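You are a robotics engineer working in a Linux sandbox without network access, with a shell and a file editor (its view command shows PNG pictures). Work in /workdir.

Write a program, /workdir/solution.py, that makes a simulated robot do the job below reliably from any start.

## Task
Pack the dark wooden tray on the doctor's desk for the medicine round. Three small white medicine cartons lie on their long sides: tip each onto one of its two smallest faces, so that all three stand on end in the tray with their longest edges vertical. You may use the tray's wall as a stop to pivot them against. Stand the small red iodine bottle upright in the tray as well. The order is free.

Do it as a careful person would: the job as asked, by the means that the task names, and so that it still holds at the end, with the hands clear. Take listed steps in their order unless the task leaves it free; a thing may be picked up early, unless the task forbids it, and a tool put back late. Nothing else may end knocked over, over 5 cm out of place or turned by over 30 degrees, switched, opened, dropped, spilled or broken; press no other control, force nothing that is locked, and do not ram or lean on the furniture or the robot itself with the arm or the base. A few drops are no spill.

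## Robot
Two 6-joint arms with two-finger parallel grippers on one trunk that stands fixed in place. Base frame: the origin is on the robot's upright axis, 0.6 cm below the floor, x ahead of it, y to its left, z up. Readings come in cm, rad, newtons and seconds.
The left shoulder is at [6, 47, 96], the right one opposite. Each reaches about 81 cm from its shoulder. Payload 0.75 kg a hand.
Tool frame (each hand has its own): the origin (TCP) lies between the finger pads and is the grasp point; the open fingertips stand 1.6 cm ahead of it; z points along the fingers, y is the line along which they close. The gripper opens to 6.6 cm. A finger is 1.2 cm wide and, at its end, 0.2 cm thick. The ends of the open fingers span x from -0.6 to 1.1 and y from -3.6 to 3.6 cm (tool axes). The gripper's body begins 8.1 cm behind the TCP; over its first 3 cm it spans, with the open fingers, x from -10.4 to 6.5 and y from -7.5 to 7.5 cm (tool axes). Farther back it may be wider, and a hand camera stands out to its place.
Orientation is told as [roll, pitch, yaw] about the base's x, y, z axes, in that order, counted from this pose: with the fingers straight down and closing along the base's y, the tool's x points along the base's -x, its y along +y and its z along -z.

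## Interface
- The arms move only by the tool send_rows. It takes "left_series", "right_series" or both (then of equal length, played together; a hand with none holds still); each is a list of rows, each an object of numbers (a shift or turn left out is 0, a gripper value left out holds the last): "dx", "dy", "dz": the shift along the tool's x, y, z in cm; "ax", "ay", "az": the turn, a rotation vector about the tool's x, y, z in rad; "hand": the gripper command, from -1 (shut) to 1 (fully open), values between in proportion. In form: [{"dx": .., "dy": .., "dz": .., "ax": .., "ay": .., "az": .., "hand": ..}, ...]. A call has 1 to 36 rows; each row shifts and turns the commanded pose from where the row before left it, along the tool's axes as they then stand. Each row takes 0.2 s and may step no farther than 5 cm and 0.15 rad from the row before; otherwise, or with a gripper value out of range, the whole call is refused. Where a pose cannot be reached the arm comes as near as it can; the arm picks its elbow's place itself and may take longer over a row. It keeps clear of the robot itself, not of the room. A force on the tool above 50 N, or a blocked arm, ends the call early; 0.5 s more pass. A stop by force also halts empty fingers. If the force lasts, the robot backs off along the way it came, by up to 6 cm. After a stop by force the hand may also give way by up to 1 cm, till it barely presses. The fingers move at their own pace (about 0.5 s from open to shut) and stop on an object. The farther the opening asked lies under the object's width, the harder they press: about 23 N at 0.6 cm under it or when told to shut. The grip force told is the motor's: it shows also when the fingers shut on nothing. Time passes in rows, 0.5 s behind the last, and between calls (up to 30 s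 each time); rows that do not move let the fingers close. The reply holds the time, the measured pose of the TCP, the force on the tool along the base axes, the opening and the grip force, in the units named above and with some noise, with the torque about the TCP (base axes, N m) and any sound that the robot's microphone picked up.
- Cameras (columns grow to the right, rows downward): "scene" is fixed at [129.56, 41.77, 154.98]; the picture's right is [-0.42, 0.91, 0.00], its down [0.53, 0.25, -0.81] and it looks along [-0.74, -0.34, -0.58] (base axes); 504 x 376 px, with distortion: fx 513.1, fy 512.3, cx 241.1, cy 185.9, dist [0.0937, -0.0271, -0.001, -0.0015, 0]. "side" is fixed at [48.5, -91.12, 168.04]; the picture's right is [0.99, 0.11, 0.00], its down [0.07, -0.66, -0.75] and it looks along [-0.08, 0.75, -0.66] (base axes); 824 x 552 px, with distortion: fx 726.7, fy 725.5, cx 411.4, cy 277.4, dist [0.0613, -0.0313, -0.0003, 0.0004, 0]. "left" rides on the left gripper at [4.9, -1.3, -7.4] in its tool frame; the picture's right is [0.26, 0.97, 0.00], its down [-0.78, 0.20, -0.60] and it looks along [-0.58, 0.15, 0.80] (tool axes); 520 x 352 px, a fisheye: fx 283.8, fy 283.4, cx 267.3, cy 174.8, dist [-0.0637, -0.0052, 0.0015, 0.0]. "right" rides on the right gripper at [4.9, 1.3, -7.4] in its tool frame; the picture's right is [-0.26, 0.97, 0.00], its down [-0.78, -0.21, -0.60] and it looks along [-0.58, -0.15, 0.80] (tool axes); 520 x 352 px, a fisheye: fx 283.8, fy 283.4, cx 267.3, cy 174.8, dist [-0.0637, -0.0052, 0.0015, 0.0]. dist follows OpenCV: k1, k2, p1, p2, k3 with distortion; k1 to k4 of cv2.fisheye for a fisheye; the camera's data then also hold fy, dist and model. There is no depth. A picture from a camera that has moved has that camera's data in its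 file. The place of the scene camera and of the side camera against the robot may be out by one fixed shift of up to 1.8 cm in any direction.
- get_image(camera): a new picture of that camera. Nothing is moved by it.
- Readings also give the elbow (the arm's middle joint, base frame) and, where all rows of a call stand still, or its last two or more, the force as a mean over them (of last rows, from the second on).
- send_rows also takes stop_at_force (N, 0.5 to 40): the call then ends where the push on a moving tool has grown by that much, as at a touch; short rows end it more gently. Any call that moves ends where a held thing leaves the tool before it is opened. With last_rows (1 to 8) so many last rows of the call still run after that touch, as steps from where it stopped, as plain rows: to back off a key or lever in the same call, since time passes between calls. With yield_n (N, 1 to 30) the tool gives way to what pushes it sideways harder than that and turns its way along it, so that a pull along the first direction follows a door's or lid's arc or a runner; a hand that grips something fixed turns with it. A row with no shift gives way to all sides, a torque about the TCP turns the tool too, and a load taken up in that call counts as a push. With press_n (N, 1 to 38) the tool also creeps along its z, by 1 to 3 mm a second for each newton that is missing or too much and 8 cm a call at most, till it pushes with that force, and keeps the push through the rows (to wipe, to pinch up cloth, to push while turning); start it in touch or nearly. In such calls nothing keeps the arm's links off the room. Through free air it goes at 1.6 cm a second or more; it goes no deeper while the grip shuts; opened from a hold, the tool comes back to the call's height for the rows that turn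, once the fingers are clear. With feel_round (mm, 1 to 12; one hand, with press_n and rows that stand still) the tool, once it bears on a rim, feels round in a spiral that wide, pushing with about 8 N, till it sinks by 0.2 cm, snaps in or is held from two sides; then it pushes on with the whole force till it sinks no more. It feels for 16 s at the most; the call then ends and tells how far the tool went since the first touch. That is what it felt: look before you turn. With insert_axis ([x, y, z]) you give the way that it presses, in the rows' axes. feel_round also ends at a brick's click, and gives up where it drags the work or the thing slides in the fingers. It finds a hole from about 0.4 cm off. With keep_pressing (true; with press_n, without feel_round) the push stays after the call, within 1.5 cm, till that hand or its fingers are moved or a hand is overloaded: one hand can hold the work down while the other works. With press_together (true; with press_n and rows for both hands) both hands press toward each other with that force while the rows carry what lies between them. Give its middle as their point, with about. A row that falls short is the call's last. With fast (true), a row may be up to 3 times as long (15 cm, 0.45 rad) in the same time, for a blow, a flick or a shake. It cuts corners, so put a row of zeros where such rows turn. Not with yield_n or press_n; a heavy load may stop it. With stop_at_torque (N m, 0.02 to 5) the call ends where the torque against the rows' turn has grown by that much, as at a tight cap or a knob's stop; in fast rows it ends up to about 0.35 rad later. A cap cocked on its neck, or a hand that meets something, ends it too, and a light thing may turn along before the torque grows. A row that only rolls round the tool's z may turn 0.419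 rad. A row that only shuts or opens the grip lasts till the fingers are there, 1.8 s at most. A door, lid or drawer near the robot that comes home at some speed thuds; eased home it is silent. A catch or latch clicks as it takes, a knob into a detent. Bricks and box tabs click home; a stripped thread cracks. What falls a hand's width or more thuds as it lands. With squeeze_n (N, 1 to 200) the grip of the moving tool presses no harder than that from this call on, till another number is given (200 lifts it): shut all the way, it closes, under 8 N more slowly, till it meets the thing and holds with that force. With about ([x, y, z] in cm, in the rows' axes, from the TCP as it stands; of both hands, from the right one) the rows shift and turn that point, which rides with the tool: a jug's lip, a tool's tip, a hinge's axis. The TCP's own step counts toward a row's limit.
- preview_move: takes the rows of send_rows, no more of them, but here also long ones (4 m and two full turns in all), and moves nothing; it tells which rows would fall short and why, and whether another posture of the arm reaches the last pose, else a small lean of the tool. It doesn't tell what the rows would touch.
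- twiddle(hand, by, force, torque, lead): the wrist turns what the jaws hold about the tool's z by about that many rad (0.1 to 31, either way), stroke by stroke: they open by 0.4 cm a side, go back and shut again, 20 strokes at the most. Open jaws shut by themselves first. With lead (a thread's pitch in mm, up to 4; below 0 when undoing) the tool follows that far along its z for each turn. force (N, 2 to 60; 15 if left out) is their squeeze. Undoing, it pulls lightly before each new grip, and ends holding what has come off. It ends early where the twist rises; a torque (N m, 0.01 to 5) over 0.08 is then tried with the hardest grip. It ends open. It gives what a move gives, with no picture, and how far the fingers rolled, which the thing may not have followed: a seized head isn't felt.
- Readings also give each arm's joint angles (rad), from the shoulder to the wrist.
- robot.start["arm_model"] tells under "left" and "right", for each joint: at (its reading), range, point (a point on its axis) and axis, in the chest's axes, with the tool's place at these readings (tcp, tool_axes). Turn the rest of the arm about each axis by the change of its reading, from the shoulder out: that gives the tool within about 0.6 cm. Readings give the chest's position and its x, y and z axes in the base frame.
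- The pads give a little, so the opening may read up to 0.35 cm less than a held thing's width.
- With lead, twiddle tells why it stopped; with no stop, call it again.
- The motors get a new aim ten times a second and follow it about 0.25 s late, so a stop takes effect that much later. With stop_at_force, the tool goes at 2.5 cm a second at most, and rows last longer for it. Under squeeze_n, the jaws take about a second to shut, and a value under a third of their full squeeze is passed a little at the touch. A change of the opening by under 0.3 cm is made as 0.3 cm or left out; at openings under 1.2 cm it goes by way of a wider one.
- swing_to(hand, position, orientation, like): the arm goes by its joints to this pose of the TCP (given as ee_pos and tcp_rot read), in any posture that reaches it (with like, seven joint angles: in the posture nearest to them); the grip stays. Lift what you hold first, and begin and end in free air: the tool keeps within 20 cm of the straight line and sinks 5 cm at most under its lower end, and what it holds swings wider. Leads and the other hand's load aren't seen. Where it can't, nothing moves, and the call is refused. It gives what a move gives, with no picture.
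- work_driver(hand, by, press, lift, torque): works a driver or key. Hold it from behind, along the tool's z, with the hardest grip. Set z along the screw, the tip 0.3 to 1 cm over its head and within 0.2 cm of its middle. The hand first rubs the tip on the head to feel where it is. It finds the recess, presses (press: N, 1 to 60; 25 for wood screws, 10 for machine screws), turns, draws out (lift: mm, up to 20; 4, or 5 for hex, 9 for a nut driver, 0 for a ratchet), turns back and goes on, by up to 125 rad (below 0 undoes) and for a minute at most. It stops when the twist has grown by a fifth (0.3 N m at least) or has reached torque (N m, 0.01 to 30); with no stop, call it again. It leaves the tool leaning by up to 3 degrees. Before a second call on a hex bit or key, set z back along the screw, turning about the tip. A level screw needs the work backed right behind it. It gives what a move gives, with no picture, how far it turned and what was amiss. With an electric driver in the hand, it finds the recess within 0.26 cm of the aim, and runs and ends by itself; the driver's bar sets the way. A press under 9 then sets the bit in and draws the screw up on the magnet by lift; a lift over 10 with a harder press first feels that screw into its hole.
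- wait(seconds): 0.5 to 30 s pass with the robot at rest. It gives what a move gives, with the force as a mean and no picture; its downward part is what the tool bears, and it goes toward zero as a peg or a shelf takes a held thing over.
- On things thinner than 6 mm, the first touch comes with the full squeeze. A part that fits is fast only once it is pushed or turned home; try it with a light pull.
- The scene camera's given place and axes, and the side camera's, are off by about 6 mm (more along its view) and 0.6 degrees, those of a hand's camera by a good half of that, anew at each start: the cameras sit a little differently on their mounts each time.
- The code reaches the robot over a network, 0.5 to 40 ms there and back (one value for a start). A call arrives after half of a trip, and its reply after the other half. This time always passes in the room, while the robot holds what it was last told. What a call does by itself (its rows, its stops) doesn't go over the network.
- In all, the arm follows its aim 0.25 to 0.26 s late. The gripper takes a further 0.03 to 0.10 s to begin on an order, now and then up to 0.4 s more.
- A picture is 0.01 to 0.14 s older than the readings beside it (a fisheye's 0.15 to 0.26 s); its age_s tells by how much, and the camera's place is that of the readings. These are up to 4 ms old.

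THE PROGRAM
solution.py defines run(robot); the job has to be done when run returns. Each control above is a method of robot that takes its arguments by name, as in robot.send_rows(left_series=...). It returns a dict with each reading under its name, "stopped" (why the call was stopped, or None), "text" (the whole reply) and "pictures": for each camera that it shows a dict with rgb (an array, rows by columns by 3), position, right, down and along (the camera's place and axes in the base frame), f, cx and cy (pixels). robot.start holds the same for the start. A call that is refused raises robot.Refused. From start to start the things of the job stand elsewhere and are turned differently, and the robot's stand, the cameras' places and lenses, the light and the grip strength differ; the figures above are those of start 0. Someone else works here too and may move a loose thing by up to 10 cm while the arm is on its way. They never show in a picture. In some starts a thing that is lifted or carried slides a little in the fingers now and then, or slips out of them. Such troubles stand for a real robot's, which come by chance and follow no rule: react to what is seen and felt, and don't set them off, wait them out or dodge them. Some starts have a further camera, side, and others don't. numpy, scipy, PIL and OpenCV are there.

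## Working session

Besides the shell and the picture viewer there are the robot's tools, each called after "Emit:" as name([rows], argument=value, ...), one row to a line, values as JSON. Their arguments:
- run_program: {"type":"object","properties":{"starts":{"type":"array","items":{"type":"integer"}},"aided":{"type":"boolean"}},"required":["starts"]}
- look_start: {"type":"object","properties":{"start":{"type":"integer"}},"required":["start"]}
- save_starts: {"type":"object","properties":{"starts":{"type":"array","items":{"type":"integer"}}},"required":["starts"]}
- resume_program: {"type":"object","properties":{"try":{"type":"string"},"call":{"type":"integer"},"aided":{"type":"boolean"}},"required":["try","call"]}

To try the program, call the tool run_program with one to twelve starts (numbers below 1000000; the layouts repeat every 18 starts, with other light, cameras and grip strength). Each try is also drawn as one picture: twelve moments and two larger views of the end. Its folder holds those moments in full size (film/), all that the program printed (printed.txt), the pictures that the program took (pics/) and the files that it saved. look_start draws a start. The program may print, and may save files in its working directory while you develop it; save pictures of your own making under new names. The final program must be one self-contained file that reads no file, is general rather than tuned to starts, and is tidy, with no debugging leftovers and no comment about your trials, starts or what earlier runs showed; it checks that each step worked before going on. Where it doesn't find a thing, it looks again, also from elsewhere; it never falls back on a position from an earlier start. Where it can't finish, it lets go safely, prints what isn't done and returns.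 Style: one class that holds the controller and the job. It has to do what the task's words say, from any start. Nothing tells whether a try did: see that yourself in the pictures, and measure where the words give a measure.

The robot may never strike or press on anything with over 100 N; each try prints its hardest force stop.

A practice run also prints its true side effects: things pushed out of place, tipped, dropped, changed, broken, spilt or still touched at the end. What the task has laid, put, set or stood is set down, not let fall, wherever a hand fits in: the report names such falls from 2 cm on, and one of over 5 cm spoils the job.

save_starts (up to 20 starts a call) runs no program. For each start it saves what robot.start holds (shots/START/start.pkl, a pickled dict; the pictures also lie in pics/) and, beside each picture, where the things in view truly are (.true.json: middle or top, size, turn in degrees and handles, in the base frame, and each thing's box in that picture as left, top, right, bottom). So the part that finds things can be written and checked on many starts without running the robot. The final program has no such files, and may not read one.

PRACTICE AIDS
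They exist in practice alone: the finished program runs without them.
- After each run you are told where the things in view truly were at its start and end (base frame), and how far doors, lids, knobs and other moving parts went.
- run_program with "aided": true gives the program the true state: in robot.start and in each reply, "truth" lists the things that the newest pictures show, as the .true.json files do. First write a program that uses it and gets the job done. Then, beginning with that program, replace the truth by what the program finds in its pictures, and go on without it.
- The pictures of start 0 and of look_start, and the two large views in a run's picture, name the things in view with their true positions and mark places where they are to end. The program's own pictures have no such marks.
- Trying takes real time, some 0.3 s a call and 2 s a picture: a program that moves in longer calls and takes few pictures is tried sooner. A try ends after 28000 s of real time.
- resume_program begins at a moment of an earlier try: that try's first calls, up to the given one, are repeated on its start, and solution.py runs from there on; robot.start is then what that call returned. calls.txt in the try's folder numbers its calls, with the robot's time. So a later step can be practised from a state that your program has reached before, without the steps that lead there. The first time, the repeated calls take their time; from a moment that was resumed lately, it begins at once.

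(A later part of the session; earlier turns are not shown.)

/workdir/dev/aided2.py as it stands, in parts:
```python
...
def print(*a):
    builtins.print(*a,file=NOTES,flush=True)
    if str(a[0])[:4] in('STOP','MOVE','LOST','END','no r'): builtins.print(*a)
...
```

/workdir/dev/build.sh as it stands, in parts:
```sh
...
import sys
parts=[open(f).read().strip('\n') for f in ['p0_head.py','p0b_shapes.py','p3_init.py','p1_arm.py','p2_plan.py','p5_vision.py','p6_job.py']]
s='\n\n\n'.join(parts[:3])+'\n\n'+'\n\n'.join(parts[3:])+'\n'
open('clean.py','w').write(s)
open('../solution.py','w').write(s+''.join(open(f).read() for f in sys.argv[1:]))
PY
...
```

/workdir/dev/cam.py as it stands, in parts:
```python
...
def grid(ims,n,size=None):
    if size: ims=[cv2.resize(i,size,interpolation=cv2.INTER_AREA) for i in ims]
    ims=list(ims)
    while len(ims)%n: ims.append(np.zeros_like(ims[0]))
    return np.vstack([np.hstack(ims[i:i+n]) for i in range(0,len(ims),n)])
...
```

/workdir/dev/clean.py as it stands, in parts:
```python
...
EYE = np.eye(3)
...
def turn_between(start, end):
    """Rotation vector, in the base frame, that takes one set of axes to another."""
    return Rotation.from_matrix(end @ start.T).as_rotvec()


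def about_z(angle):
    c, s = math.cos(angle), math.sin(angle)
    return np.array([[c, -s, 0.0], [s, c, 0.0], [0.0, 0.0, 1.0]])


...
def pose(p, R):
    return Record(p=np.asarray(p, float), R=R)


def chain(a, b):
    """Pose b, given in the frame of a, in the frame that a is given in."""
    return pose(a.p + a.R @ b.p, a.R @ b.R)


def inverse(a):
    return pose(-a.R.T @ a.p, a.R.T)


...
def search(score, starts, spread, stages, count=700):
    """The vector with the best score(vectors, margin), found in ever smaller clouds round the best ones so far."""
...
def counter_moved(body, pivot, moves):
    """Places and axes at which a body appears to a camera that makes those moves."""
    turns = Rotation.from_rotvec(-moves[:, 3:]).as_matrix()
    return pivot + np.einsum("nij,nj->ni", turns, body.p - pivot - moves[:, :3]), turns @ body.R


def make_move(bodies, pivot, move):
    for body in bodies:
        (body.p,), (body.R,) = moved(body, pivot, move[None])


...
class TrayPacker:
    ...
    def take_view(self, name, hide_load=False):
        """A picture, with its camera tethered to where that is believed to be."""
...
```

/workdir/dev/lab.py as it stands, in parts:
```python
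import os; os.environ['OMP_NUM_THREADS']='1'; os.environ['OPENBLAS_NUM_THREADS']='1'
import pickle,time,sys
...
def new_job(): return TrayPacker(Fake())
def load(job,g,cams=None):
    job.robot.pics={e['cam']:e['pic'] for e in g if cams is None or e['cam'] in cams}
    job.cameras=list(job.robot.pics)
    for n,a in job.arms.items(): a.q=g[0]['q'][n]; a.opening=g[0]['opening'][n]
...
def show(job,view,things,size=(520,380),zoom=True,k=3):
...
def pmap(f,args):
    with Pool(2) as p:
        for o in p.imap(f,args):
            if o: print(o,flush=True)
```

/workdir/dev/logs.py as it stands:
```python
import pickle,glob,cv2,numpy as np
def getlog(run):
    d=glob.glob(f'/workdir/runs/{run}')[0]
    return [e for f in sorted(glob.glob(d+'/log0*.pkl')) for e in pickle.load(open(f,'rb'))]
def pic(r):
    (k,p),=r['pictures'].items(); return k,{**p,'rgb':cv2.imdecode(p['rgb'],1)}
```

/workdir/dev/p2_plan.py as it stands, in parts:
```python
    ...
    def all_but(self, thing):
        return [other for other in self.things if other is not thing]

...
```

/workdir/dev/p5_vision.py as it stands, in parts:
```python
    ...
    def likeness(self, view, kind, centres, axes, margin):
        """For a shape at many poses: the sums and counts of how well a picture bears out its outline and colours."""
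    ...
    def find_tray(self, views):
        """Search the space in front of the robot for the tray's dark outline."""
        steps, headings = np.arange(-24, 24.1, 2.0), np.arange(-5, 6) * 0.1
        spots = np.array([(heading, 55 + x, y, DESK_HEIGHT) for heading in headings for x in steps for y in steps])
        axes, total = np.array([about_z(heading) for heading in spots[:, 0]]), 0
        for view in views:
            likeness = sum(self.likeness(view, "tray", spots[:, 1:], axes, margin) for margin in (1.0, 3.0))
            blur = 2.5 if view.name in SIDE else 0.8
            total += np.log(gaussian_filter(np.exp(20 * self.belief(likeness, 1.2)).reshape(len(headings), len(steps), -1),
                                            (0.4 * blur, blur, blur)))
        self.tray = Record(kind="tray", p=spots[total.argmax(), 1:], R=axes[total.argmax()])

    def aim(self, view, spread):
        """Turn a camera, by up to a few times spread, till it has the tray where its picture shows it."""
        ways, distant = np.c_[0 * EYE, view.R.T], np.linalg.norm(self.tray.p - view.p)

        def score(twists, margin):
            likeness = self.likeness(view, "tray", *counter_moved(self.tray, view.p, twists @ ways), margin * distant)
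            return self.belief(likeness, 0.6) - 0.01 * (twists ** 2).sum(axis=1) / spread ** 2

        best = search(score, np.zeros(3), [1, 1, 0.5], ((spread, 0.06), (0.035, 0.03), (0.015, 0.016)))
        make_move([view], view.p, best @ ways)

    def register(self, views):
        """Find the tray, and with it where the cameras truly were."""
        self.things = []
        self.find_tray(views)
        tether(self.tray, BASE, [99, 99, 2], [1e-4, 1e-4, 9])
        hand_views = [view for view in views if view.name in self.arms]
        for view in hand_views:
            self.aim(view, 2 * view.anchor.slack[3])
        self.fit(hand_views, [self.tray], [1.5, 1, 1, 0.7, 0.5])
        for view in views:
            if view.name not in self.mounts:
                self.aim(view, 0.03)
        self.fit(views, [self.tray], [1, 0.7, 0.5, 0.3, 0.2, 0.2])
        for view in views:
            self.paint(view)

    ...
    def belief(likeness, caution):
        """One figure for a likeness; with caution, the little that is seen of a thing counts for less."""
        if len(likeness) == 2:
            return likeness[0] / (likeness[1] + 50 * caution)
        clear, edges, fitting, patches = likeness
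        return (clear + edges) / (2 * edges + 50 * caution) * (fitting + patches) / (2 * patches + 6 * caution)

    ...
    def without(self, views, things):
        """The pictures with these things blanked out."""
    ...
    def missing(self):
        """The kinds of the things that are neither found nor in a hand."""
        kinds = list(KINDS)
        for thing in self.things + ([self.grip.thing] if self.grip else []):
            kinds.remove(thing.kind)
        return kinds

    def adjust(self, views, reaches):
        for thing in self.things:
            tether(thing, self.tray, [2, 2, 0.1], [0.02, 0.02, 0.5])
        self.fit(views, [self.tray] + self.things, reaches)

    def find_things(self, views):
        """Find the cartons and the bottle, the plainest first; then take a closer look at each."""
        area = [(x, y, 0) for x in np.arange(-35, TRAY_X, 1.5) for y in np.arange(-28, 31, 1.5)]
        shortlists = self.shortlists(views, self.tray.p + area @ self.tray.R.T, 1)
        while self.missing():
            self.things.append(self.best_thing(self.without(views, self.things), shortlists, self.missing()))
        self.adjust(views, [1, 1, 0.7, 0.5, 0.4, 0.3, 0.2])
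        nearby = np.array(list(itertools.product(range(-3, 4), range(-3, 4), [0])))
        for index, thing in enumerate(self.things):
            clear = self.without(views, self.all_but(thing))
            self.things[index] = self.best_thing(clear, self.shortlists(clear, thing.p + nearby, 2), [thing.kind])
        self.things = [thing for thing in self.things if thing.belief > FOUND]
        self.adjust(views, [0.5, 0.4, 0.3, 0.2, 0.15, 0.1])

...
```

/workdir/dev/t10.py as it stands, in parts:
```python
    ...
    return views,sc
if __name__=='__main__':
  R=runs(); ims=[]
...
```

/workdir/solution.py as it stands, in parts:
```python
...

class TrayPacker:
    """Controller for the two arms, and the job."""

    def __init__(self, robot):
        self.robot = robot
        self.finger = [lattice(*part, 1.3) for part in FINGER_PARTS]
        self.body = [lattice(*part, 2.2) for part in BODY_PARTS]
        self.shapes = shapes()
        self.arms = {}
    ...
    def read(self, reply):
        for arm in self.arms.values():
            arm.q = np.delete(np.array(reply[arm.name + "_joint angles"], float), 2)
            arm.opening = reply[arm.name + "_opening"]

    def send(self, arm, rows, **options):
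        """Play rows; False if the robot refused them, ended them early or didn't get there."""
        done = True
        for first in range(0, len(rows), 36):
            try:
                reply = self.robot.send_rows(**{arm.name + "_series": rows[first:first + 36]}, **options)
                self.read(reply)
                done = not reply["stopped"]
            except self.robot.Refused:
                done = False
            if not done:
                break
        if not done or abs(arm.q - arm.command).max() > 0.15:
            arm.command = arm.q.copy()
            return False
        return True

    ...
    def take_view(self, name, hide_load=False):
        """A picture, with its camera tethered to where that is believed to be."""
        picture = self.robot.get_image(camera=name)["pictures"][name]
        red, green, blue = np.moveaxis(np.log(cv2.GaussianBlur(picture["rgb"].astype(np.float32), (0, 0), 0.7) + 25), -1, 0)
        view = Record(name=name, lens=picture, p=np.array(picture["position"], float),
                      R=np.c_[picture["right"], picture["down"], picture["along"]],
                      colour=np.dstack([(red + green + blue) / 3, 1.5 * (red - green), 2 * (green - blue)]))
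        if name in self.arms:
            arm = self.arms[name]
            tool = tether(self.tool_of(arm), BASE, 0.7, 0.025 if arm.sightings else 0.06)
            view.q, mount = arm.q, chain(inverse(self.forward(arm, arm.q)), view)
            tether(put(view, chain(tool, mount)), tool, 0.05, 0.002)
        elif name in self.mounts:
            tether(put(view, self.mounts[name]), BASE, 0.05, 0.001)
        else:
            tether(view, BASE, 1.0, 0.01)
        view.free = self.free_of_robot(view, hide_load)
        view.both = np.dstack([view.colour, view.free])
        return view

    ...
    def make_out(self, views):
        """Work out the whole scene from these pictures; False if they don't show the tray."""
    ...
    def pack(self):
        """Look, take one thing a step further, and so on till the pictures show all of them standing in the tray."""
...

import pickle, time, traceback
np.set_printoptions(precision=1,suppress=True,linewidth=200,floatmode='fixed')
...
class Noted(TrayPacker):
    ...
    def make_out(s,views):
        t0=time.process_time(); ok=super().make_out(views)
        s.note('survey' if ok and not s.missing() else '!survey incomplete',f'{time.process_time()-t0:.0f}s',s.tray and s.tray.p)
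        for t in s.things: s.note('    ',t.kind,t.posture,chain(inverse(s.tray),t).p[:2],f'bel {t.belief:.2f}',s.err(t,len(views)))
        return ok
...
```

View /workdir/v/a.png

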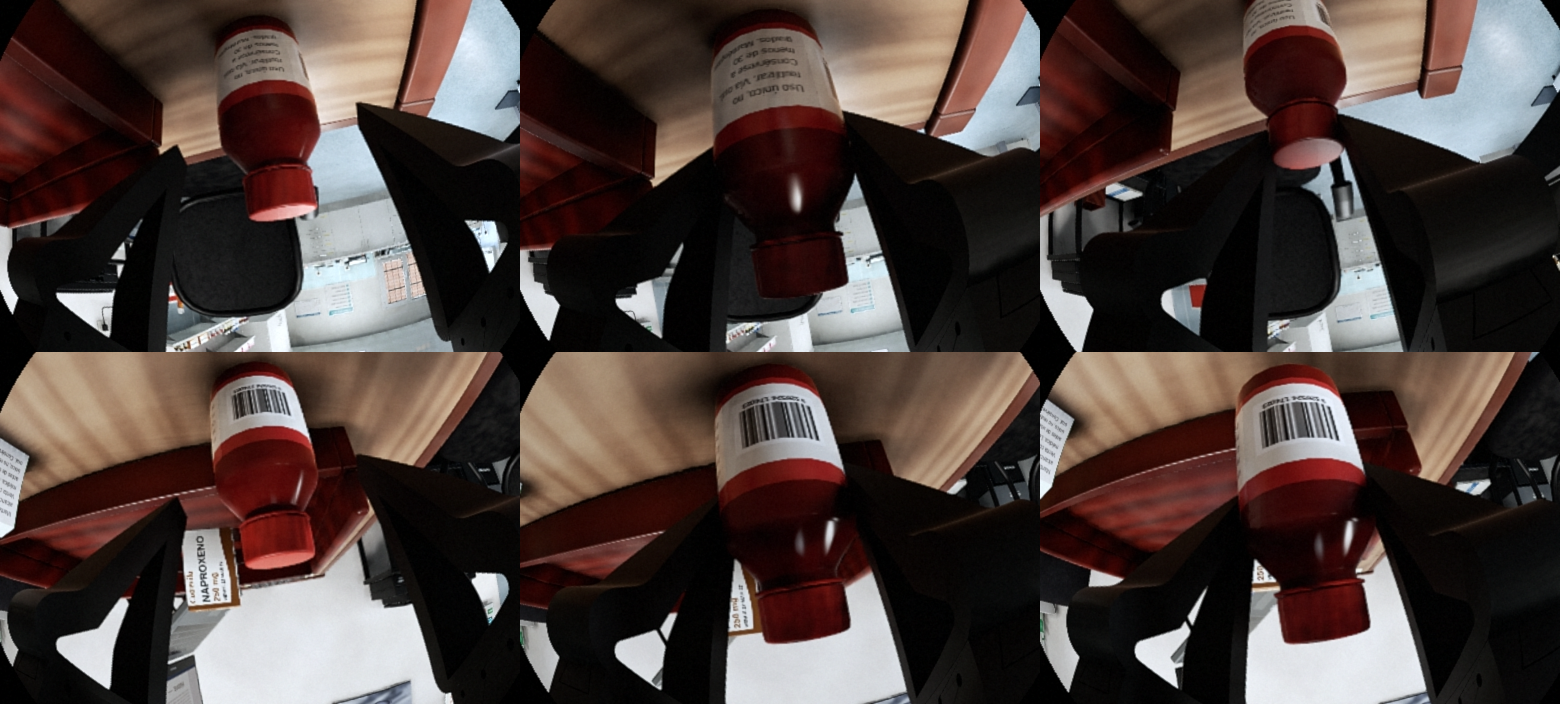

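```bash
cd /workdir/runs; cat > ../dev/stat.py <<'E'
import re,glob,sys,numpy as np
np.set_printoptions(precision=1,suppress=True,linewidth=200,floatmode='fixed')
def vec(s): return np.array(s.split(),float)
for d in sorted(sum((glob.glob('/workdir/runs/'+a) for a in sys.argv[1:]),[])):
    out=[];cur=None;cams=0
    for l in open(d+'/notes.txt'):
        V=[vec(x) for x in re.findall(r'\[([-\d. ]+)\]',l)[1:]]
        if ' plan ' in l: kind=l.split()[3][0]+l.split()[5][0].upper()
        if 'track' in l and 'err' in l: last=V[-1]; cams=max(cams,int(l.split()[2])); tilt=l.split('tilt')[1].split()[0]
        if 'shut' in l: cur=f"{kind} e{np.linalg.norm(last):.1f} s"
        if 'slid' in l: cur+=f"{np.linalg.norm(V[0]):.1f}/{V[1][1]:.0f} "
        if 'lowered' in l or 'not borne' in l: out.append(cur+f"xy{np.linalg.norm(last[:2]):.1f} z{last[2]:.1f} t{tilt} r{V[0][2]:.1f}")
    print(d.split('/')[-1][4:],cams,' | '.join(out))
E
mv ../dev/stat.py ../dev/stats.py; python ../dev/stats.py '01[345]*'
```

```text
start40 4 cL e0.5 s0.1/-1 0.1/-0 xy0.7 z0.5 t88 r0.6 | cR e0.2 s0.1/-1 0.0/2 xy0.2 z-0.0 t89 r0.0 | cL e0.1 s0.1/-0 0.2/-1 xy0.1 z-0.3 t89 r-0.3 | bL e0.1 s0.0/-0 0.0/-1 xy0.2 z0.1 t1 r-0.0
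start41 4 cL e0.3 s0.1/-0 0.1/-1 xy0.1 z-0.1 t90 r-0.2 | cR e0.1 s0.1/-1 0.2/-1 xy0.0 z-0.1 t89 r-0.2 | bL e0.2 s0.1/0 0.1/-1 xy0.4 z0.1 t1 r0.0 | cR e0.2 s0.1/-1 0.1/1 xy0.3 z0.0 t88 r0.1
start13 4 cL e0.2 s0.2/1 0.3/-2 xy0.1 z-0.2 t91 r-0.1 | cR e0.4 s0.5/-0 0.1/2 xy0.2 z-0.3 t88 r-0.3 | bL e0.1 s0.0/-0 0.1/-2 xy0.2 z0.1 t1 r-0.1 | cR e0.2 s0.0/0 0.1/-0 xy0.2 z-0.2 t89 r-0.4
start15 4 cR e0.1 s0.0/-1 0.2/-1 xy0.3 z0.1 t90 r0.1 | bL e0.2 s0.1/0 0.6/-2 xy0.4 z0.9 t1 r1.0 | cR e0.4 s0.0/-1 0.4/0 1.1/-2 xy0.3 z-0.1 t92 r-0.1 | cR e0.1 s0.1/-1 0.5/4 1.3/-4 xy0.2 z-0.2 t95 r-0.1
start21 4 bL e0.3 s0.1/-0 0.1/0 xy0.8 z0.1 t2 r0.2 | cR e0.2 s0.1/-1 0.2/2 xy0.3 z-0.0 t86 r0.5 | cR e0.3 s0.0/0 0.3/1 xy0.3 z-0.1 t90 r-0.6 | cL e0.2 s0.1/-0 0.3/2 xy0.1 z-0.5 t88 r-0.6
start22 4 cL e0.3 s0.1/-0 0.1/-0 xy0.0 z-0.1 t88 r-0.0 | cR e0.2 s0.0/0 0.1/-0 xy0.1 z-0.2 t90 r-0.2 | cL e0.1 s0.0/-0 0.7/-5 xy0.1 z-0.3 t94 r-0.3 | bL e0.1 s0.3/0 0.5/0 xy0.4 z-0.3 t1 r-0.3
start25 4 cR e0.3 s0.1/-1 0.2/-0 xy0.2 z-0.0 t88 r-0.0 | cR e0.3 s0.1/1 0.5/4 xy0.0 z-0.2 t87 r-0.2 | bL e0.2 s0.0/0 0.1/0 xy0.3 z0.1 t1 r0.2 | cR e0.4 s0.0/0 0.0/-1 xy0.0 z-0.1 t90 r-0.1
start5 4 cL e0.4 s0.0/1 0.0/0 xy0.2 z-0.1 t90 r-0.1 | bL e0.2 s0.1/0 0.1/-0 xy0.2 z0.3 t1 r0.2 | cR e0.2 s0.1/0 0.1/2 xy0.2 z0.0 t90 r0.1 | cR e0.2 s0.1/1 0.0/1 xy0.0 z0.2 t90 r0.1
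start26 4 cR e0.1 s0.1/0 0.7/-3 xy0.4 z-0.8 t93 r-0.8 | cR e0.2 s0.0/0 0.4/-4 xy0.8 z-0.8 t94 r-0.7 | cR e0.2 s0.0/-0 0.3/2 xy1.2 z-1.3 t84 r-1.3
start29 4 cR e0.2 s0.0/1 0.1/0 xy0.4 z0.1 t90 r-0.0 | cR e0.2 s0.9/-13 0.4/4 xy0.1 z0.1 t85 r-0.1 | cR e0.0 s0.1/0 0.1/-0 xy0.3 z0.1 t91 r-0.1 | bL e0.2 s0.0/0 0.1/0 xy0.4 z0.0 t1 r-0.1
start3 4 cR e0.2 s0.1/0 1.2/6 xy0.0 z-0.6 t89 r-0.6 | cL e0.1 s0.1/1 0.1/0 xy0.2 z-0.2 t91 r-0.2 | cL e0.2 s0.0/0 0.1/-1 xy0.1 z-0.1 t90 r-0.3 | bL e0.2 s0.1/0 0.1/0 xy0.3 z0.7 t2 r0.5
start31 4 cR e0.2 s0.0/1 0.0/-0 xy0.1 z-0.3 t89 r-0.2 | cL e0.2 s0.1/1 0.1/-1 xy0.1 z-0.0 t89 r-0.0 | cR e0.1 s0.0/-0 0.1/0 xy0.0 z-0.2 t90 r-0.1 | bL e0.3 s0.0/-0 0.1/-1 xy0.1 z0.2 t2 r0.2
start42 4 cR e0.3 s0.0/-0 0.0/1 xy0.3 z-0.2 t91 r-0.3 | cL e0.1 s0.1/-0 0.1/-1 xy0.1 z-0.0 t91 r0.1 | bL e0.1 s0.1/-1 0.1/0 xy0.1 z0.0 t1 r0.0 | cR e0.2 s0.1/-1 0.1/-1 xy0.1 z-0.2 t89 r-0.2
start43 4 cR e0.4 s0.1/1 0.1/1 xy0.2 z-0.3 t91 r-0.2 | bL e0.2 s0.1/0 0.1/0 xy0.3 z-0.8 t1 r-0.5 | cR e0.2 s0.1/1 0.2/-5 xy0.2 z-0.2 t95 r-0.2 | cR e0.3 s0.0/-0 0.1/1 xy0.1 z-0.2 t91 r-0.2
start44 4 bR e0.1 s0.2/-1 0.1/1 xy0.1 z0.1 t3 r0.2 | cR e0.2 s0.0/0 0.1/0 xy0.2 z-0.2 t91 r-0.1 | cR e0.2 s0.1/0 0.2/-1 xy0.2 z-0.2 t90 r-0.0 | cR e0.2 s0.0/0 0.1/-0 xy0.2 z-0.3 t91 r-0.3
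start7 4 cR e0.3 s0.0/-0 0.1/2 xy0.2 z-0.3 t90 r-0.2 | cR e0.1 s0.1/-0 0.2/0 xy0.4 z-0.3 t90 r-0.2 | bL e0.2 s0.1/-1 0.2/-0 xy0.4 z-2.1 t1 r-1.8 | cR e0.3 s0.1/1 0.1/-0 xy0.1 z-0.1 t91 r-0.2
```

```bash
cd /workdir/dev; mkdir -p states; cat > replay.py <<'E'
"""Replays logged runs with their own solution.py and dumps the state before each track / make_out."""
import os; os.environ['OMP_NUM_THREADS']='1'; os.environ['OPENBLAS_NUM_THREADS']='1'
import sys,copy,io,contextlib
from logs import *
cv2.setNumThreads(1)
from multiprocessing import Pool
class Diverged(Exception): pass
def fat(r): return {**r,'pictures':{k:{**p,'rgb':cv2.imdecode(p['rgb'],1)} for k,p in r['pictures'].items()}}
class Replay:
    class Refused(Exception): pass
    def __init__(s,L): s.L=L; s.i=0; s.start=fat(L[0][2])
    def nxt(s,n,k):
        s.i+=1
        if s.i>=len(s.L) or s.L[s.i][0]!=n or set(k)!=set(s.L[s.i][1]): raise Diverged(s.i)
        if s.L[s.i][2] is None: raise s.Refused()
        return fat(s.L[s.i][2])
    def get_image(s,**k): return s.nxt('get_image',k)
    def send_rows(s,**k): return s.nxt('send_rows',k)
def one(d):
    name=d.split('/')[-1]; L=getlog(name); ns={}
    src=open(d+'/solution.py').read(); exec(src[:src.index('import pickle, time')],ns); out=[]
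    class J(ns['TrayPacker']):
        def snap(s,**k):
            st={a:b for a,b in vars(s).items() if a not in('robot','finger','body','shapes')}
            st=copy.deepcopy(dict(state=st,**k,i=s.robot.i))
            g=st['state']['grip']
            if g: g.cloud=None; g.last_view.both=g.last_view.marks=None
            return st
        def track(s,arm,cameras,target=None):
            out.append(s.snap(kind='track',arm=arm,cameras=cameras,target=target)); return super().track(arm,cameras,target)
        def look_round(s,*a):
            out.append(s.snap(kind='survey')); v=super().look_round(*a); out[-1]['end']=s.robot.i; return v
    r=Replay(L)
    try:
        with contextlib.redirect_stdout(io.StringIO()): J(r).pack()
    except Diverged as e: pass
    pickle.dump(out,open(f'states/{name}.pkl','wb'))
    return f'{name} {r.i}/{len(L)-1} {len(out)}'
if __name__=='__main__':
    with Pool(2) as p:
        for o in p.imap(one,sorted(sum((glob.glob('/workdir/runs/'+a) for a in sys.argv[1:]),[]))): print(o,flush=True)
E
time python replay.py '013*' '014*'; python - <<'E'
import glob,os
print([d.split('/')[-1] for d in sorted(glob.glob('/workdir/shots/*')) if not glob.glob(d+'/pics/*side*')])
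E
```

```text
013_start40 222/222 17
013_start41 213/213 17
014_start13 251/251 20
014_start15 304/304 24
014_start21 219/219 17
014_start22 218/218 17
014_start25 264/264 22
014_start5 217/217 17
[]
real	5m3.959s
user	9m19.601s
sys	0m27.163s
```

```bash
cd /workdir/dev; time python replay.py '015*'; du -sh states; cat t23.py | head -30; grep -n "def grid" -A8 cam.py
```

```text
015_start26 249/249 19
015_start29 249/249 20
015_start3 243/243 20
015_start31 222/222 17
015_start42 224/224 17
015_start43 238/238 19
015_start44 221/221 17
015_start7 228/228 17
233M	states
from lab import *
import copy
R={**runs(),**runs2()}
def start_job(s): 
    job=new_job(); j=TrayPacker(Record(start=pickle.load(open(f'../shots/{s}/start.pkl','rb')))); j.robot=job.robot; return j
def scenes(s,skip):
    f=f'/tmp/sc_{s}_{len(skip)}.pkl'
    if not os.path.exists(f):
        job=start_job(s); out=[]
        for g in surveys(R[s]):
            n={a:len(job.arms[a].sightings) for a in SIDE}
            job.make_out(views_of(job,g,skip))
            out.append(copy.deepcopy((job.tray,job.things,job.mounts,{a:job.arms[a].sightings[n[a]:] for a in SIDE})))
        pickle.dump(out,open(f,'wb'))
    return pickle.load(open(f,'rb'))
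def one(s):
    job=start_job(s); out=[]; t0=time.time()
    for i,(g,(tray,things,_,_)) in enumerate(zip(surveys(R[s]),scenes(s,sys.argv[1].split(',')[1:]))):
        true_scene(job,g); T=job.tray; line=[]; worst=0
        for t in things:
            q=chain(T,chain(inverse(tray),t)); o=min((o for o in job.things if o.kind==t.kind),key=lambda o:np.linalg.norm((o.p-q.p)[:2]),default=t)
            e=np.linalg.norm((o.p-q.p)[:2]); worst=max(worst,e)
            if e>0.8 or o.posture!=t.posture: line.append(f'!!{t.kind[0]}{t.posture}/{o.posture} {e:.1f} {t.belief:.2f}')
        out.append(f"{worst:.1f} {min(t.belief for t in things):.2f} {' '.join(line)}")
    return f"{s} {time.time()-t0:.0f}s {tray.p-T.p} "+' | '.join(out)
if __name__=='__main__': pmap(one,list(R))
42:def grid(ims,n,size=None):
43-    if size: ims=[cv2.resize(i,size,interpolation=cv2.INTER_AREA) for i in ims]
44-    ims=list(ims)
45-    while len(ims)%n: ims.append(np.zeros_like(ims[0]))
46-    return np.vstack([np.hstack(ims[i:i+n]) for i in range(0,len(ims),n)])
47-def start_truth(s):
48-    seen={}
49-    for f in glob.glob(f'/workdir/shots/{s}/pics/*.true.json'):
50-        for t in json.load(open(f))['things']: seen[(t['name'],tuple(t.get('centre',t.get('top'))))]=t
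real	4m47.347s
user	8m34.283s
sys	0m25.128s
```

```bash
cd /workdir/dev; cat > st.py <<'E'
from lab import *
from logs import getlog,pic
import copy,glob
NAMES=sorted(os.path.basename(f)[:-4] for f in glob.glob('states/*.pkl'))
def states(name):
    L=getlog(name); S=pickle.load(open(f'states/{name}.pkl','rb')); T=None
    for st in S:
        st['L']=L; st['name']=name
        n=len(st['cameras']) if st['kind']=='track' else st['end']-st['i']
        E=[e[2] for e in L[st['i']+1:st['i']+1+n] if e[0]=='get_image']
        st['E']=E; st['truth']=list({tuple(t['centre']):t for e in E for t in e['truth']}.values())
        for t in st['truth']:
            if t['name'][0]=='w': T=pose(np.array(t['centre'])-[0,0,3.2],about_z(math.radians(t['yaw']+90)))
        st['T']=T
    return S
def revive(st,skip=()):
    job=new_job(); c=copy.deepcopy({k:st.get(k) for k in('state','arm','target')}); vars(job).update(c['state'])
    if st['kind']=='track': job.robot.pics=dict(pic(e) for e in st['E'])
    job.cameras=[x for x in job.cameras if x not in skip]
    return job,c['arm'],[x for x in st.get('cameras',[]) if x not in skip],c['target']
def error(job,st,thing):
    p=chain(st['T'],chain(inverse(job.tray),thing)); tr=[t for t in st['truth'] if t['name'][0]=='mi'[thing.round]]
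    if not tr: return np.full(4,np.nan)
    x=min(tr,key=lambda t:np.linalg.norm(p.p-t['centre']))
    tilt=np.degrees(np.arccos(abs(p.R[2]).max())); tt=min(x['tilt']%90,90-x['tilt']%90)
    return np.r_[p.p-x['centre'],tilt-tt]
def spy(job):
    V=[]; f=job.take_view
    def g(*a,**k): V.append(f(*a,**k)); return V[-1]
    job.take_view=g; return V
E
cat > t40.py <<'E'
from st import *
ims=[]
for a in sys.argv[1:]:
    name,i=a.split(':'); S=[s for s in states(name) if s['kind']=='track']
    st=min(S,key=lambda s:abs(s['i']+len(s['cameras'])-int(i)))
    job,arm,cams,target=revive(st); V=spy(job); ok=job.track(arm,cams,target); t=target or job.grip.thing
    print(a,ok,error(job,st,t))
    loads=[job.grip.thing] if job.grip else []
    for v in sorted(V,key=lambda v:v.name!=arm.name):
        ims.append(show(job,v,([job.tray]+job.things if v.name==arm.name else [])+loads+([target] if target else []),size=(400,300),zoom=v.name!=arm.name,k=4))
cv2.imwrite('../v/a.png',grid(ims,4))
E
grep -n "track.*tilt 1 " ../runs/015_start7/notes.txt ../runs/015_start43/notes.txt; grep -B3 "track.*tilt 1 " ../runs/015_start7/notes.txt
```

```text
../runs/015_start7/notes.txt:57:[141]   track 4 by [-0.3  0.0 -1.9] 2.4 bel 0.50 0.30 0.42 0.58 err [ 0.1  0.4 -2.1] tilt 1 h 8.5 foot 5.1
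../runs/015_start43/notes.txt:37:[89]   track 4 by [-0.6 -0.2 -0.8] 3.7 bel 0.51 0.29 0.61 0.57 err [ 0.2 -0.2 -0.8] tilt 1 h 8.6 foot 4.4
[135]   slide [ 0.1 -0.0  0.0] [-0.0 -0.6  0.1]
[135] plan 1s bottle end left held [ 0.3 -0.0  0.5] open 6.6 endlean 21 m 0.0 room 3.7 [-5.0  7.0] head -42
[141]   slide [-0.0  0.1 -0.2] [ 0.4 -0.4  0.2]
[141]   track 4 by [-0.3  0.0 -1.9] 2.4 bel 0.50 0.30 0.42 0.58 err [ 0.1  0.4 -2.1] tilt 1 h 8.5 foot 5.1
```

```bash
cd /workdir/dev; python t40.py 015_start7:141 015_start26:219 014_start15:93 015_start26:77
```

```text
015_start7:141 True [ 0.08  0.39 -2.05  1.15]
015_start26:219 True [-0.11 -1.22 -1.33 -2.22]
014_start15:93 True [-0.07  0.43  0.95  1.12]
015_start26:77 True [-0.04 -0.44 -0.77  0.73]
```

View /workdir/v/a.png

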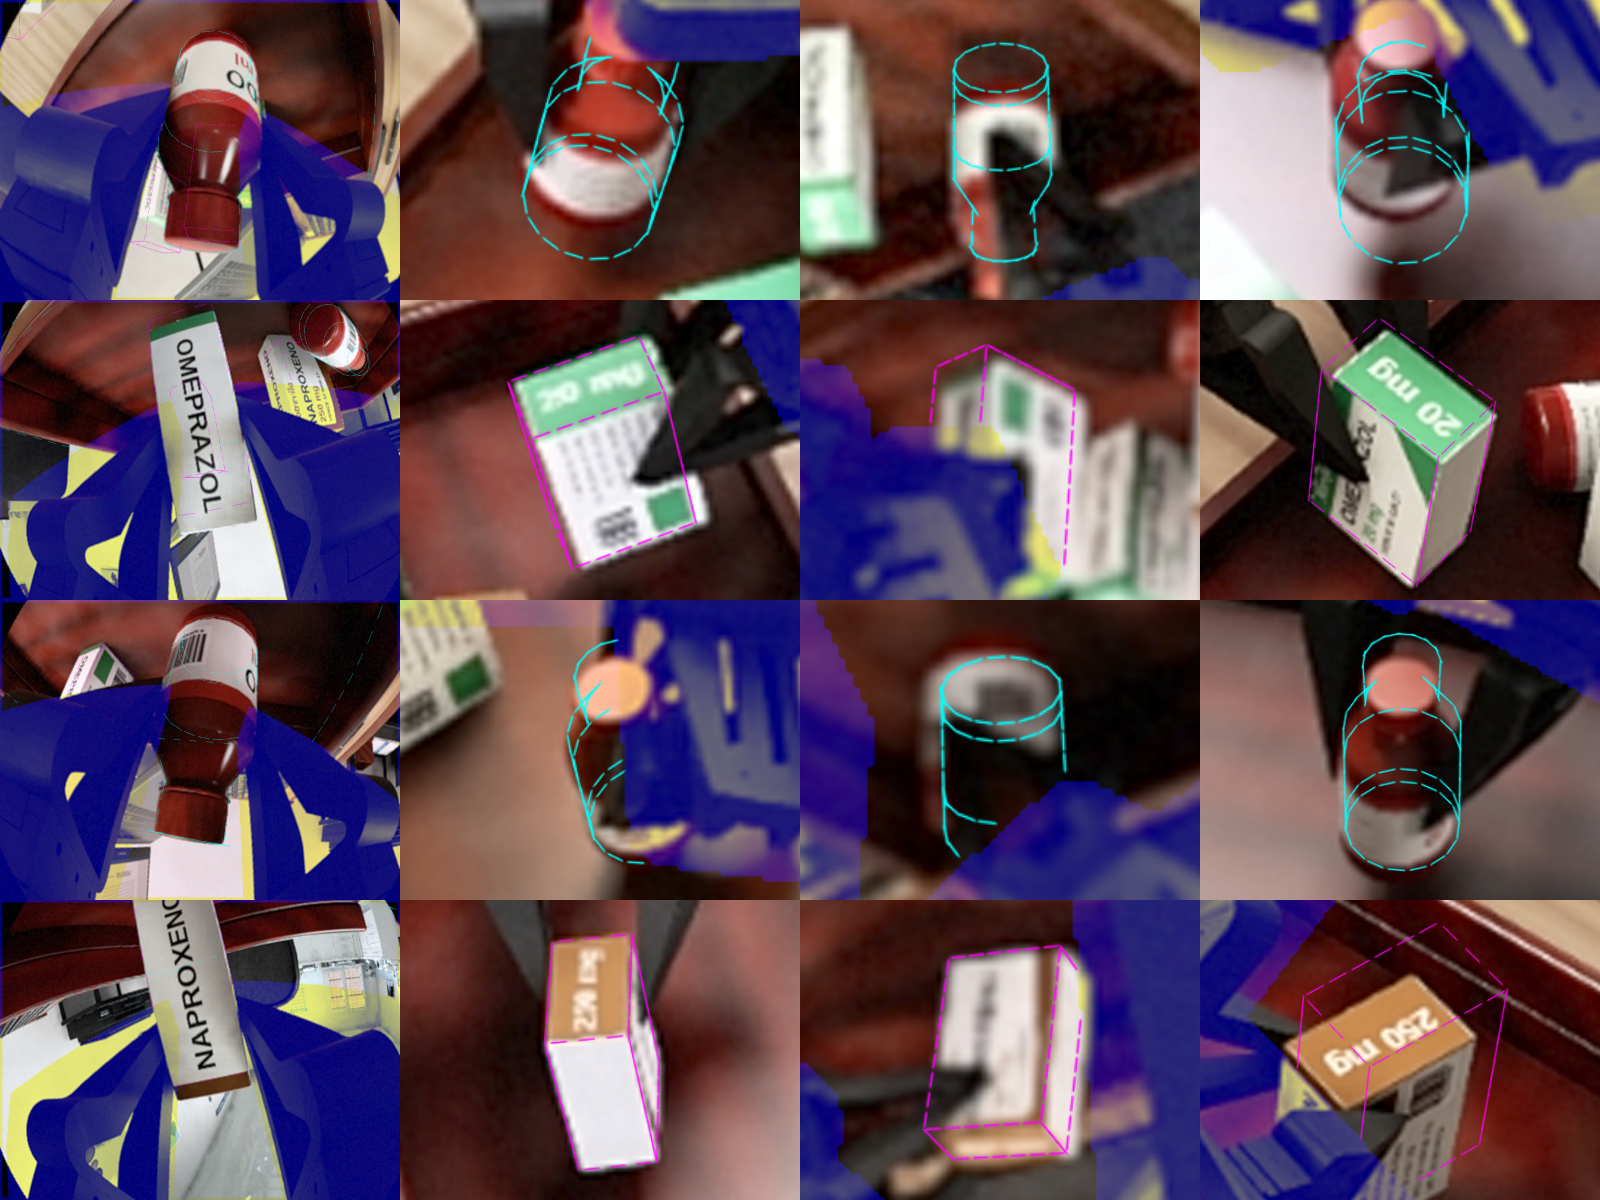

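```bash
cd /workdir/dev; cat >> st.py <<'E'
def survey_views(job,st,skip=()):
    V=[]
    for n,k,r in st['L'][st['i']+1:st['end']+1]:
        if n=='send_rows': job.read(r)
        elif k['camera'] not in skip: job.robot.pics=dict([pic(r)]); V.append(job.take_view(k['camera'],hide_load=True))
    return V
E
cat > t41.py <<'E'
from st import *
name,k=sys.argv[1].split(':'); S=[s for s in states(name) if s['kind']=='survey']; st=S[int(k)]
job,*_=revive(st); V=survey_views(job,st,sys.argv[2:]); given={v.name:np.array(v.lens['position']) for v in V}
print(job.make_out(V),job.tray.p,st['T'].p)
for v in V[6:]: print(v.name,given[v.name],v.p-given[v.name],np.degrees(turn_between(np.c_[v.lens['right'],v.lens['down'],v.lens['along']],v.R)),v.lens['f'],v.lens['dist'])
for t in job.things: print(t.kind,t.posture,round(t.belief,2),error(job,st,t))
cv2.imwrite('../v/a.png',grid([show(job,v,[job.tray]+job.things,size=(800,600)) for v in [V[0],V[3]]+V[6:]],2))
E
python t41.py 015_start26:0
```

```text
True [57.98 -8.39 75.03] [58.2 -8.4 74.4]
scene [ 69.56  42.32 149.15] [-0.13  0.07 -0.8 ] [-0.18 -0.1   0.12] 459.4 [ 0.09 -0.03 -0.   -0.    0.  ]
side [ 76.9  -54.09 146.97] [-0.81  0.35 -2.64] [-1.09 -0.01 -0.41] 726.7 [ 0.06 -0.03 -0.    0.    0.  ]
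carton side 0.52 [0.08 0.07 0.03 0.12]
bottle end 0.52 [-0.11 -0.1  -0.08  0.24]
carton side 0.5 [ 0.06 -0.07 -0.02  0.52]
carton side 0.49 [-0.02 -0.    0.    0.67]
```

View /workdir/v/a.png

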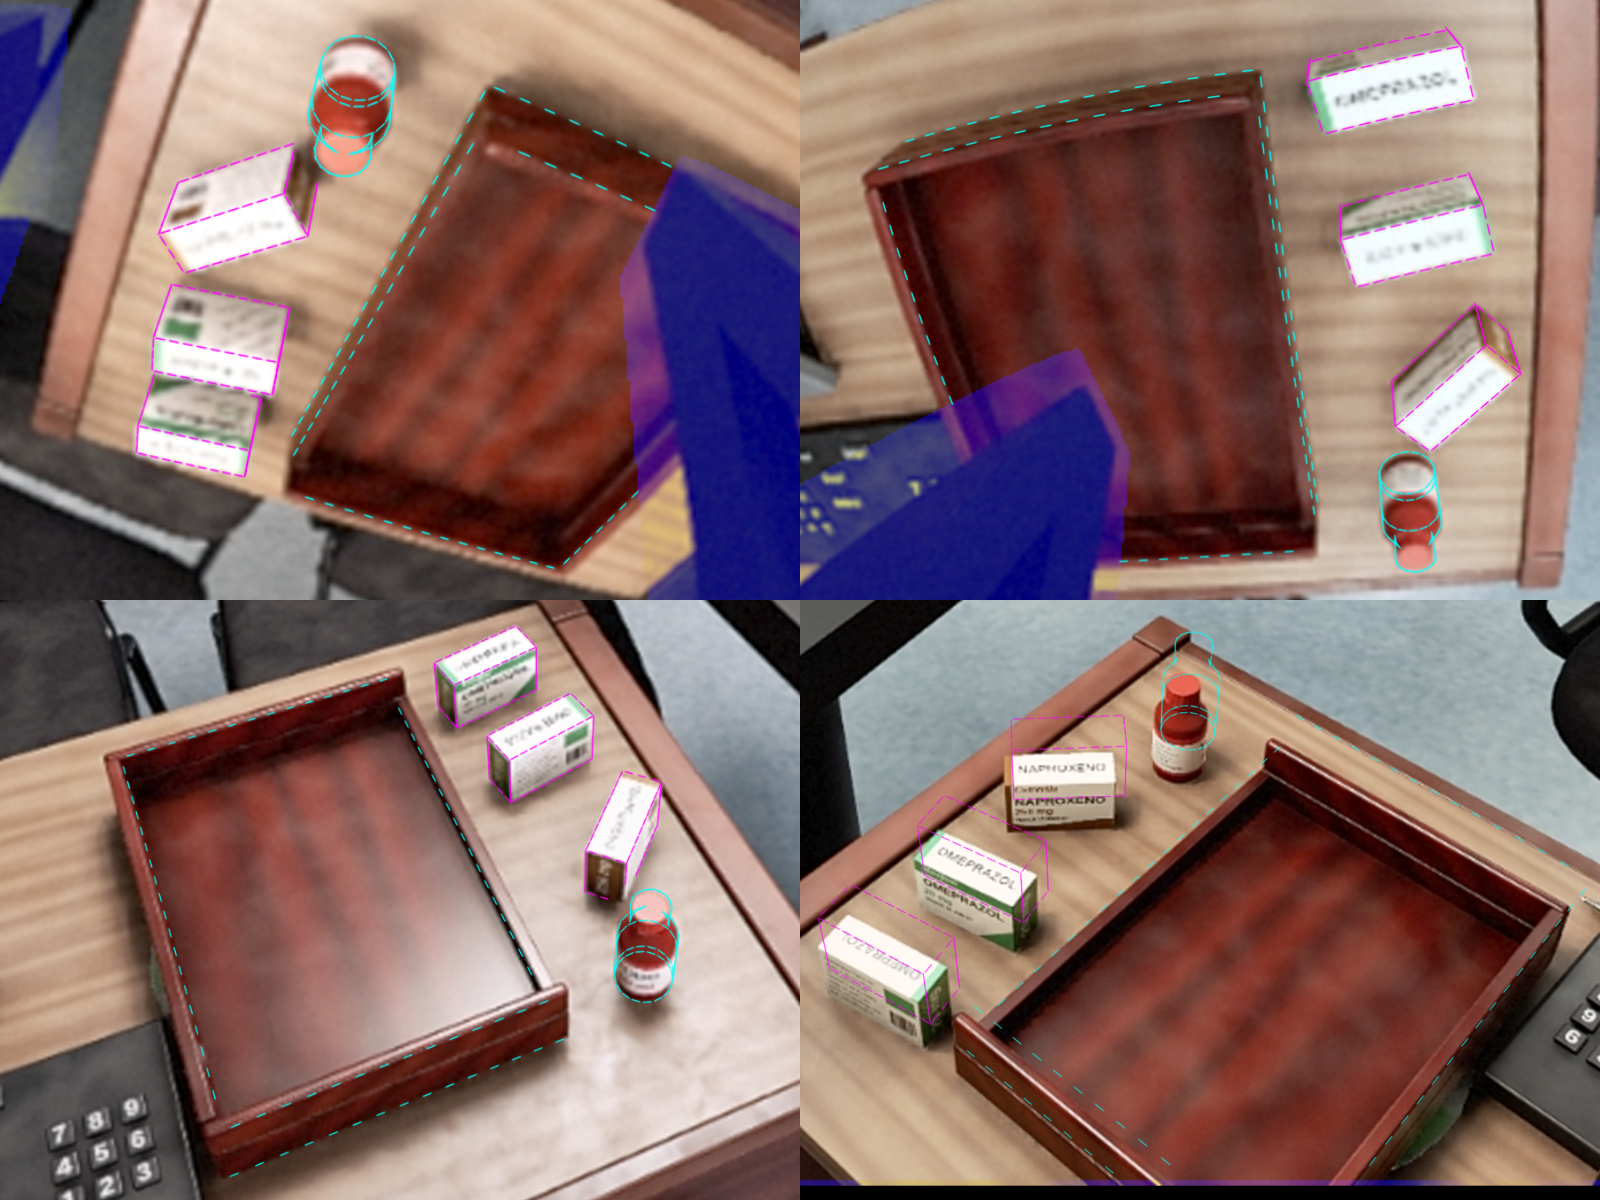

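```bash
cd /workdir/dev; cp p5_vision.py old/p5_v3.py; cp p6_job.py old/p6_v1.py; cp p2_plan.py old/p2_v3.py
python - <<'E'
s=open('p5_vision.py').read()
a=s.index('    def aim(self'); b=s.index('    def register(self')
s=s[:a]+'''    def aim(self, view, spread):
        """Turn a camera, by up to a few times spread, till it has all that is known where its picture shows it."""
        ways, distant = np.c_[0 * EYE, view.R.T], np.linalg.norm(self.tray.p - view.p)

        def score(twists, margin):
            total = -0.01 * (twists ** 2).sum(axis=1) / spread ** 2
            for body, widest in [(self.tray, 9.0)] + [(thing, 1.0) for thing in self.things]:
                seen_at = counter_moved(body, view.p, twists @ ways)
                total += self.belief(self.likeness(view, body.kind, *seen_at, min(margin * distant, widest)), 0.6)
            return total

        best = search(score, np.zeros(3), [1, 1, 0.5], ((spread, 0.06), (0.035, 0.03), (0.015, 0.016)))
        make_move([view], view.p, best @ ways)

'''+s[b:]
s=s.replace('''        self.adjust(views, [1, 1, 0.7, 0.5, 0.4, 0.3, 0.2])
''','''        for view in views:
            if view.name not in self.mounts:
                self.aim(view, 0.03)
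        self.adjust(views, [1, 1, 0.7, 0.5, 0.4, 0.3, 0.2])
''')
open('p5_vision.py','w').write(s)
E
cat > t42.py <<'E'
from st import *
skip=sys.argv[1].split(',')[1:]; sl=eval(f'slice({sys.argv[2]})')
def one(name):
    out=[]; t0=time.time()
    for st in [s for s in states(name) if s['kind']=='survey'][sl]:
        job,*_=revive(st); V=survey_views(job,st,skip); ok=job.make_out(V)
        e=max(np.linalg.norm(error(job,st,t)[:3]) for t in job.things)
        per=[job.belief(sum(job.likeness(job.without([v],job.all_but(t))[0],t.kind,t.p[None],t.R[None],0.5) for t in job.things),0.1)[0] for v in V]
        out.append(f"{'' if ok and not job.missing() else '!!'}{'H' if job.grip else ''}e{e:.1f} b{min(t.belief for t in job.things):.2f} v{np.argmin(per)}:{min(per):.2f}")
    return f"{name[4:]} {time.time()-t0:.0f}s "+' | '.join(out)
pmap(one,NAMES)
E
python t42.py x 0,2
```

```text
start40 15s e0.4 b0.43 v0:0.33 | e0.2 b0.40 v0:0.34
start41 15s e0.3 b0.44 v7:0.27 | e0.2 b0.48 v7:0.27
start13 15s e0.2 b0.53 v6:0.46 | e0.3 b0.52 v6:0.49
start15 15s e0.3 b0.44 v7:0.35 | e0.4 b0.42 v7:0.32
start21 15s e0.2 b0.45 v7:0.52 | e0.3 b0.43 v5:0.55
start22 15s e0.4 b0.45 v0:0.41 | e0.2 b0.41 v6:0.39
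start25 16s e0.3 b0.46 v0:0.35 | e0.3 b0.45 v7:0.32
start5 16s e0.5 b0.51 v5:0.52 | e0.3 b0.57 v6:0.62
start26 15s e0.2 b0.54 v6:0.49 | e0.1 b0.46 v7:0.19
start29 15s e0.1 b0.47 v7:0.43 | e0.2 b0.47 v7:0.45
start3 15s e0.3 b0.38 v6:0.48 | e0.2 b0.39 v6:0.43
start31 15s e0.2 b0.54 v7:0.60 | e0.2 b0.54 v3:0.60
start42 15s e0.2 b0.50 v6:0.47 | e0.2 b0.47 v6:0.53
start43 15s e0.4 b0.47 v0:0.38 | e0.3 b0.47 v7:0.28
start44 16s e0.1 b0.46 v0:0.49 | e0.2 b0.43 v7:0.46
start7 16s e0.3 b0.48 v7:0.30 | e0.3 b0.48 v7:0.26
```

```bash
cd /workdir/dev; cat > t43.py <<'E'
from st import *
def one(a):
    name,k,vi=a.split(':'); st=[s for s in states([n for n in NAMES if n.endswith('t'+name)][-1]) if s['kind']=='survey'][int(k)]
    job,*_=revive(st); V=survey_views(job,st); job.make_out(V)
    return [show(job,V[int(i)],[job.tray]+job.things,size=(640,480)) for i in vi]
with Pool(2) as p: ims=sum(p.map(one,sys.argv[1:]),[])
cv2.imwrite('../v/a.png',grid(ims,2))
E
python t43.py 41:0:7 7:0:07 15:0:7
```

```text
(no output)
```

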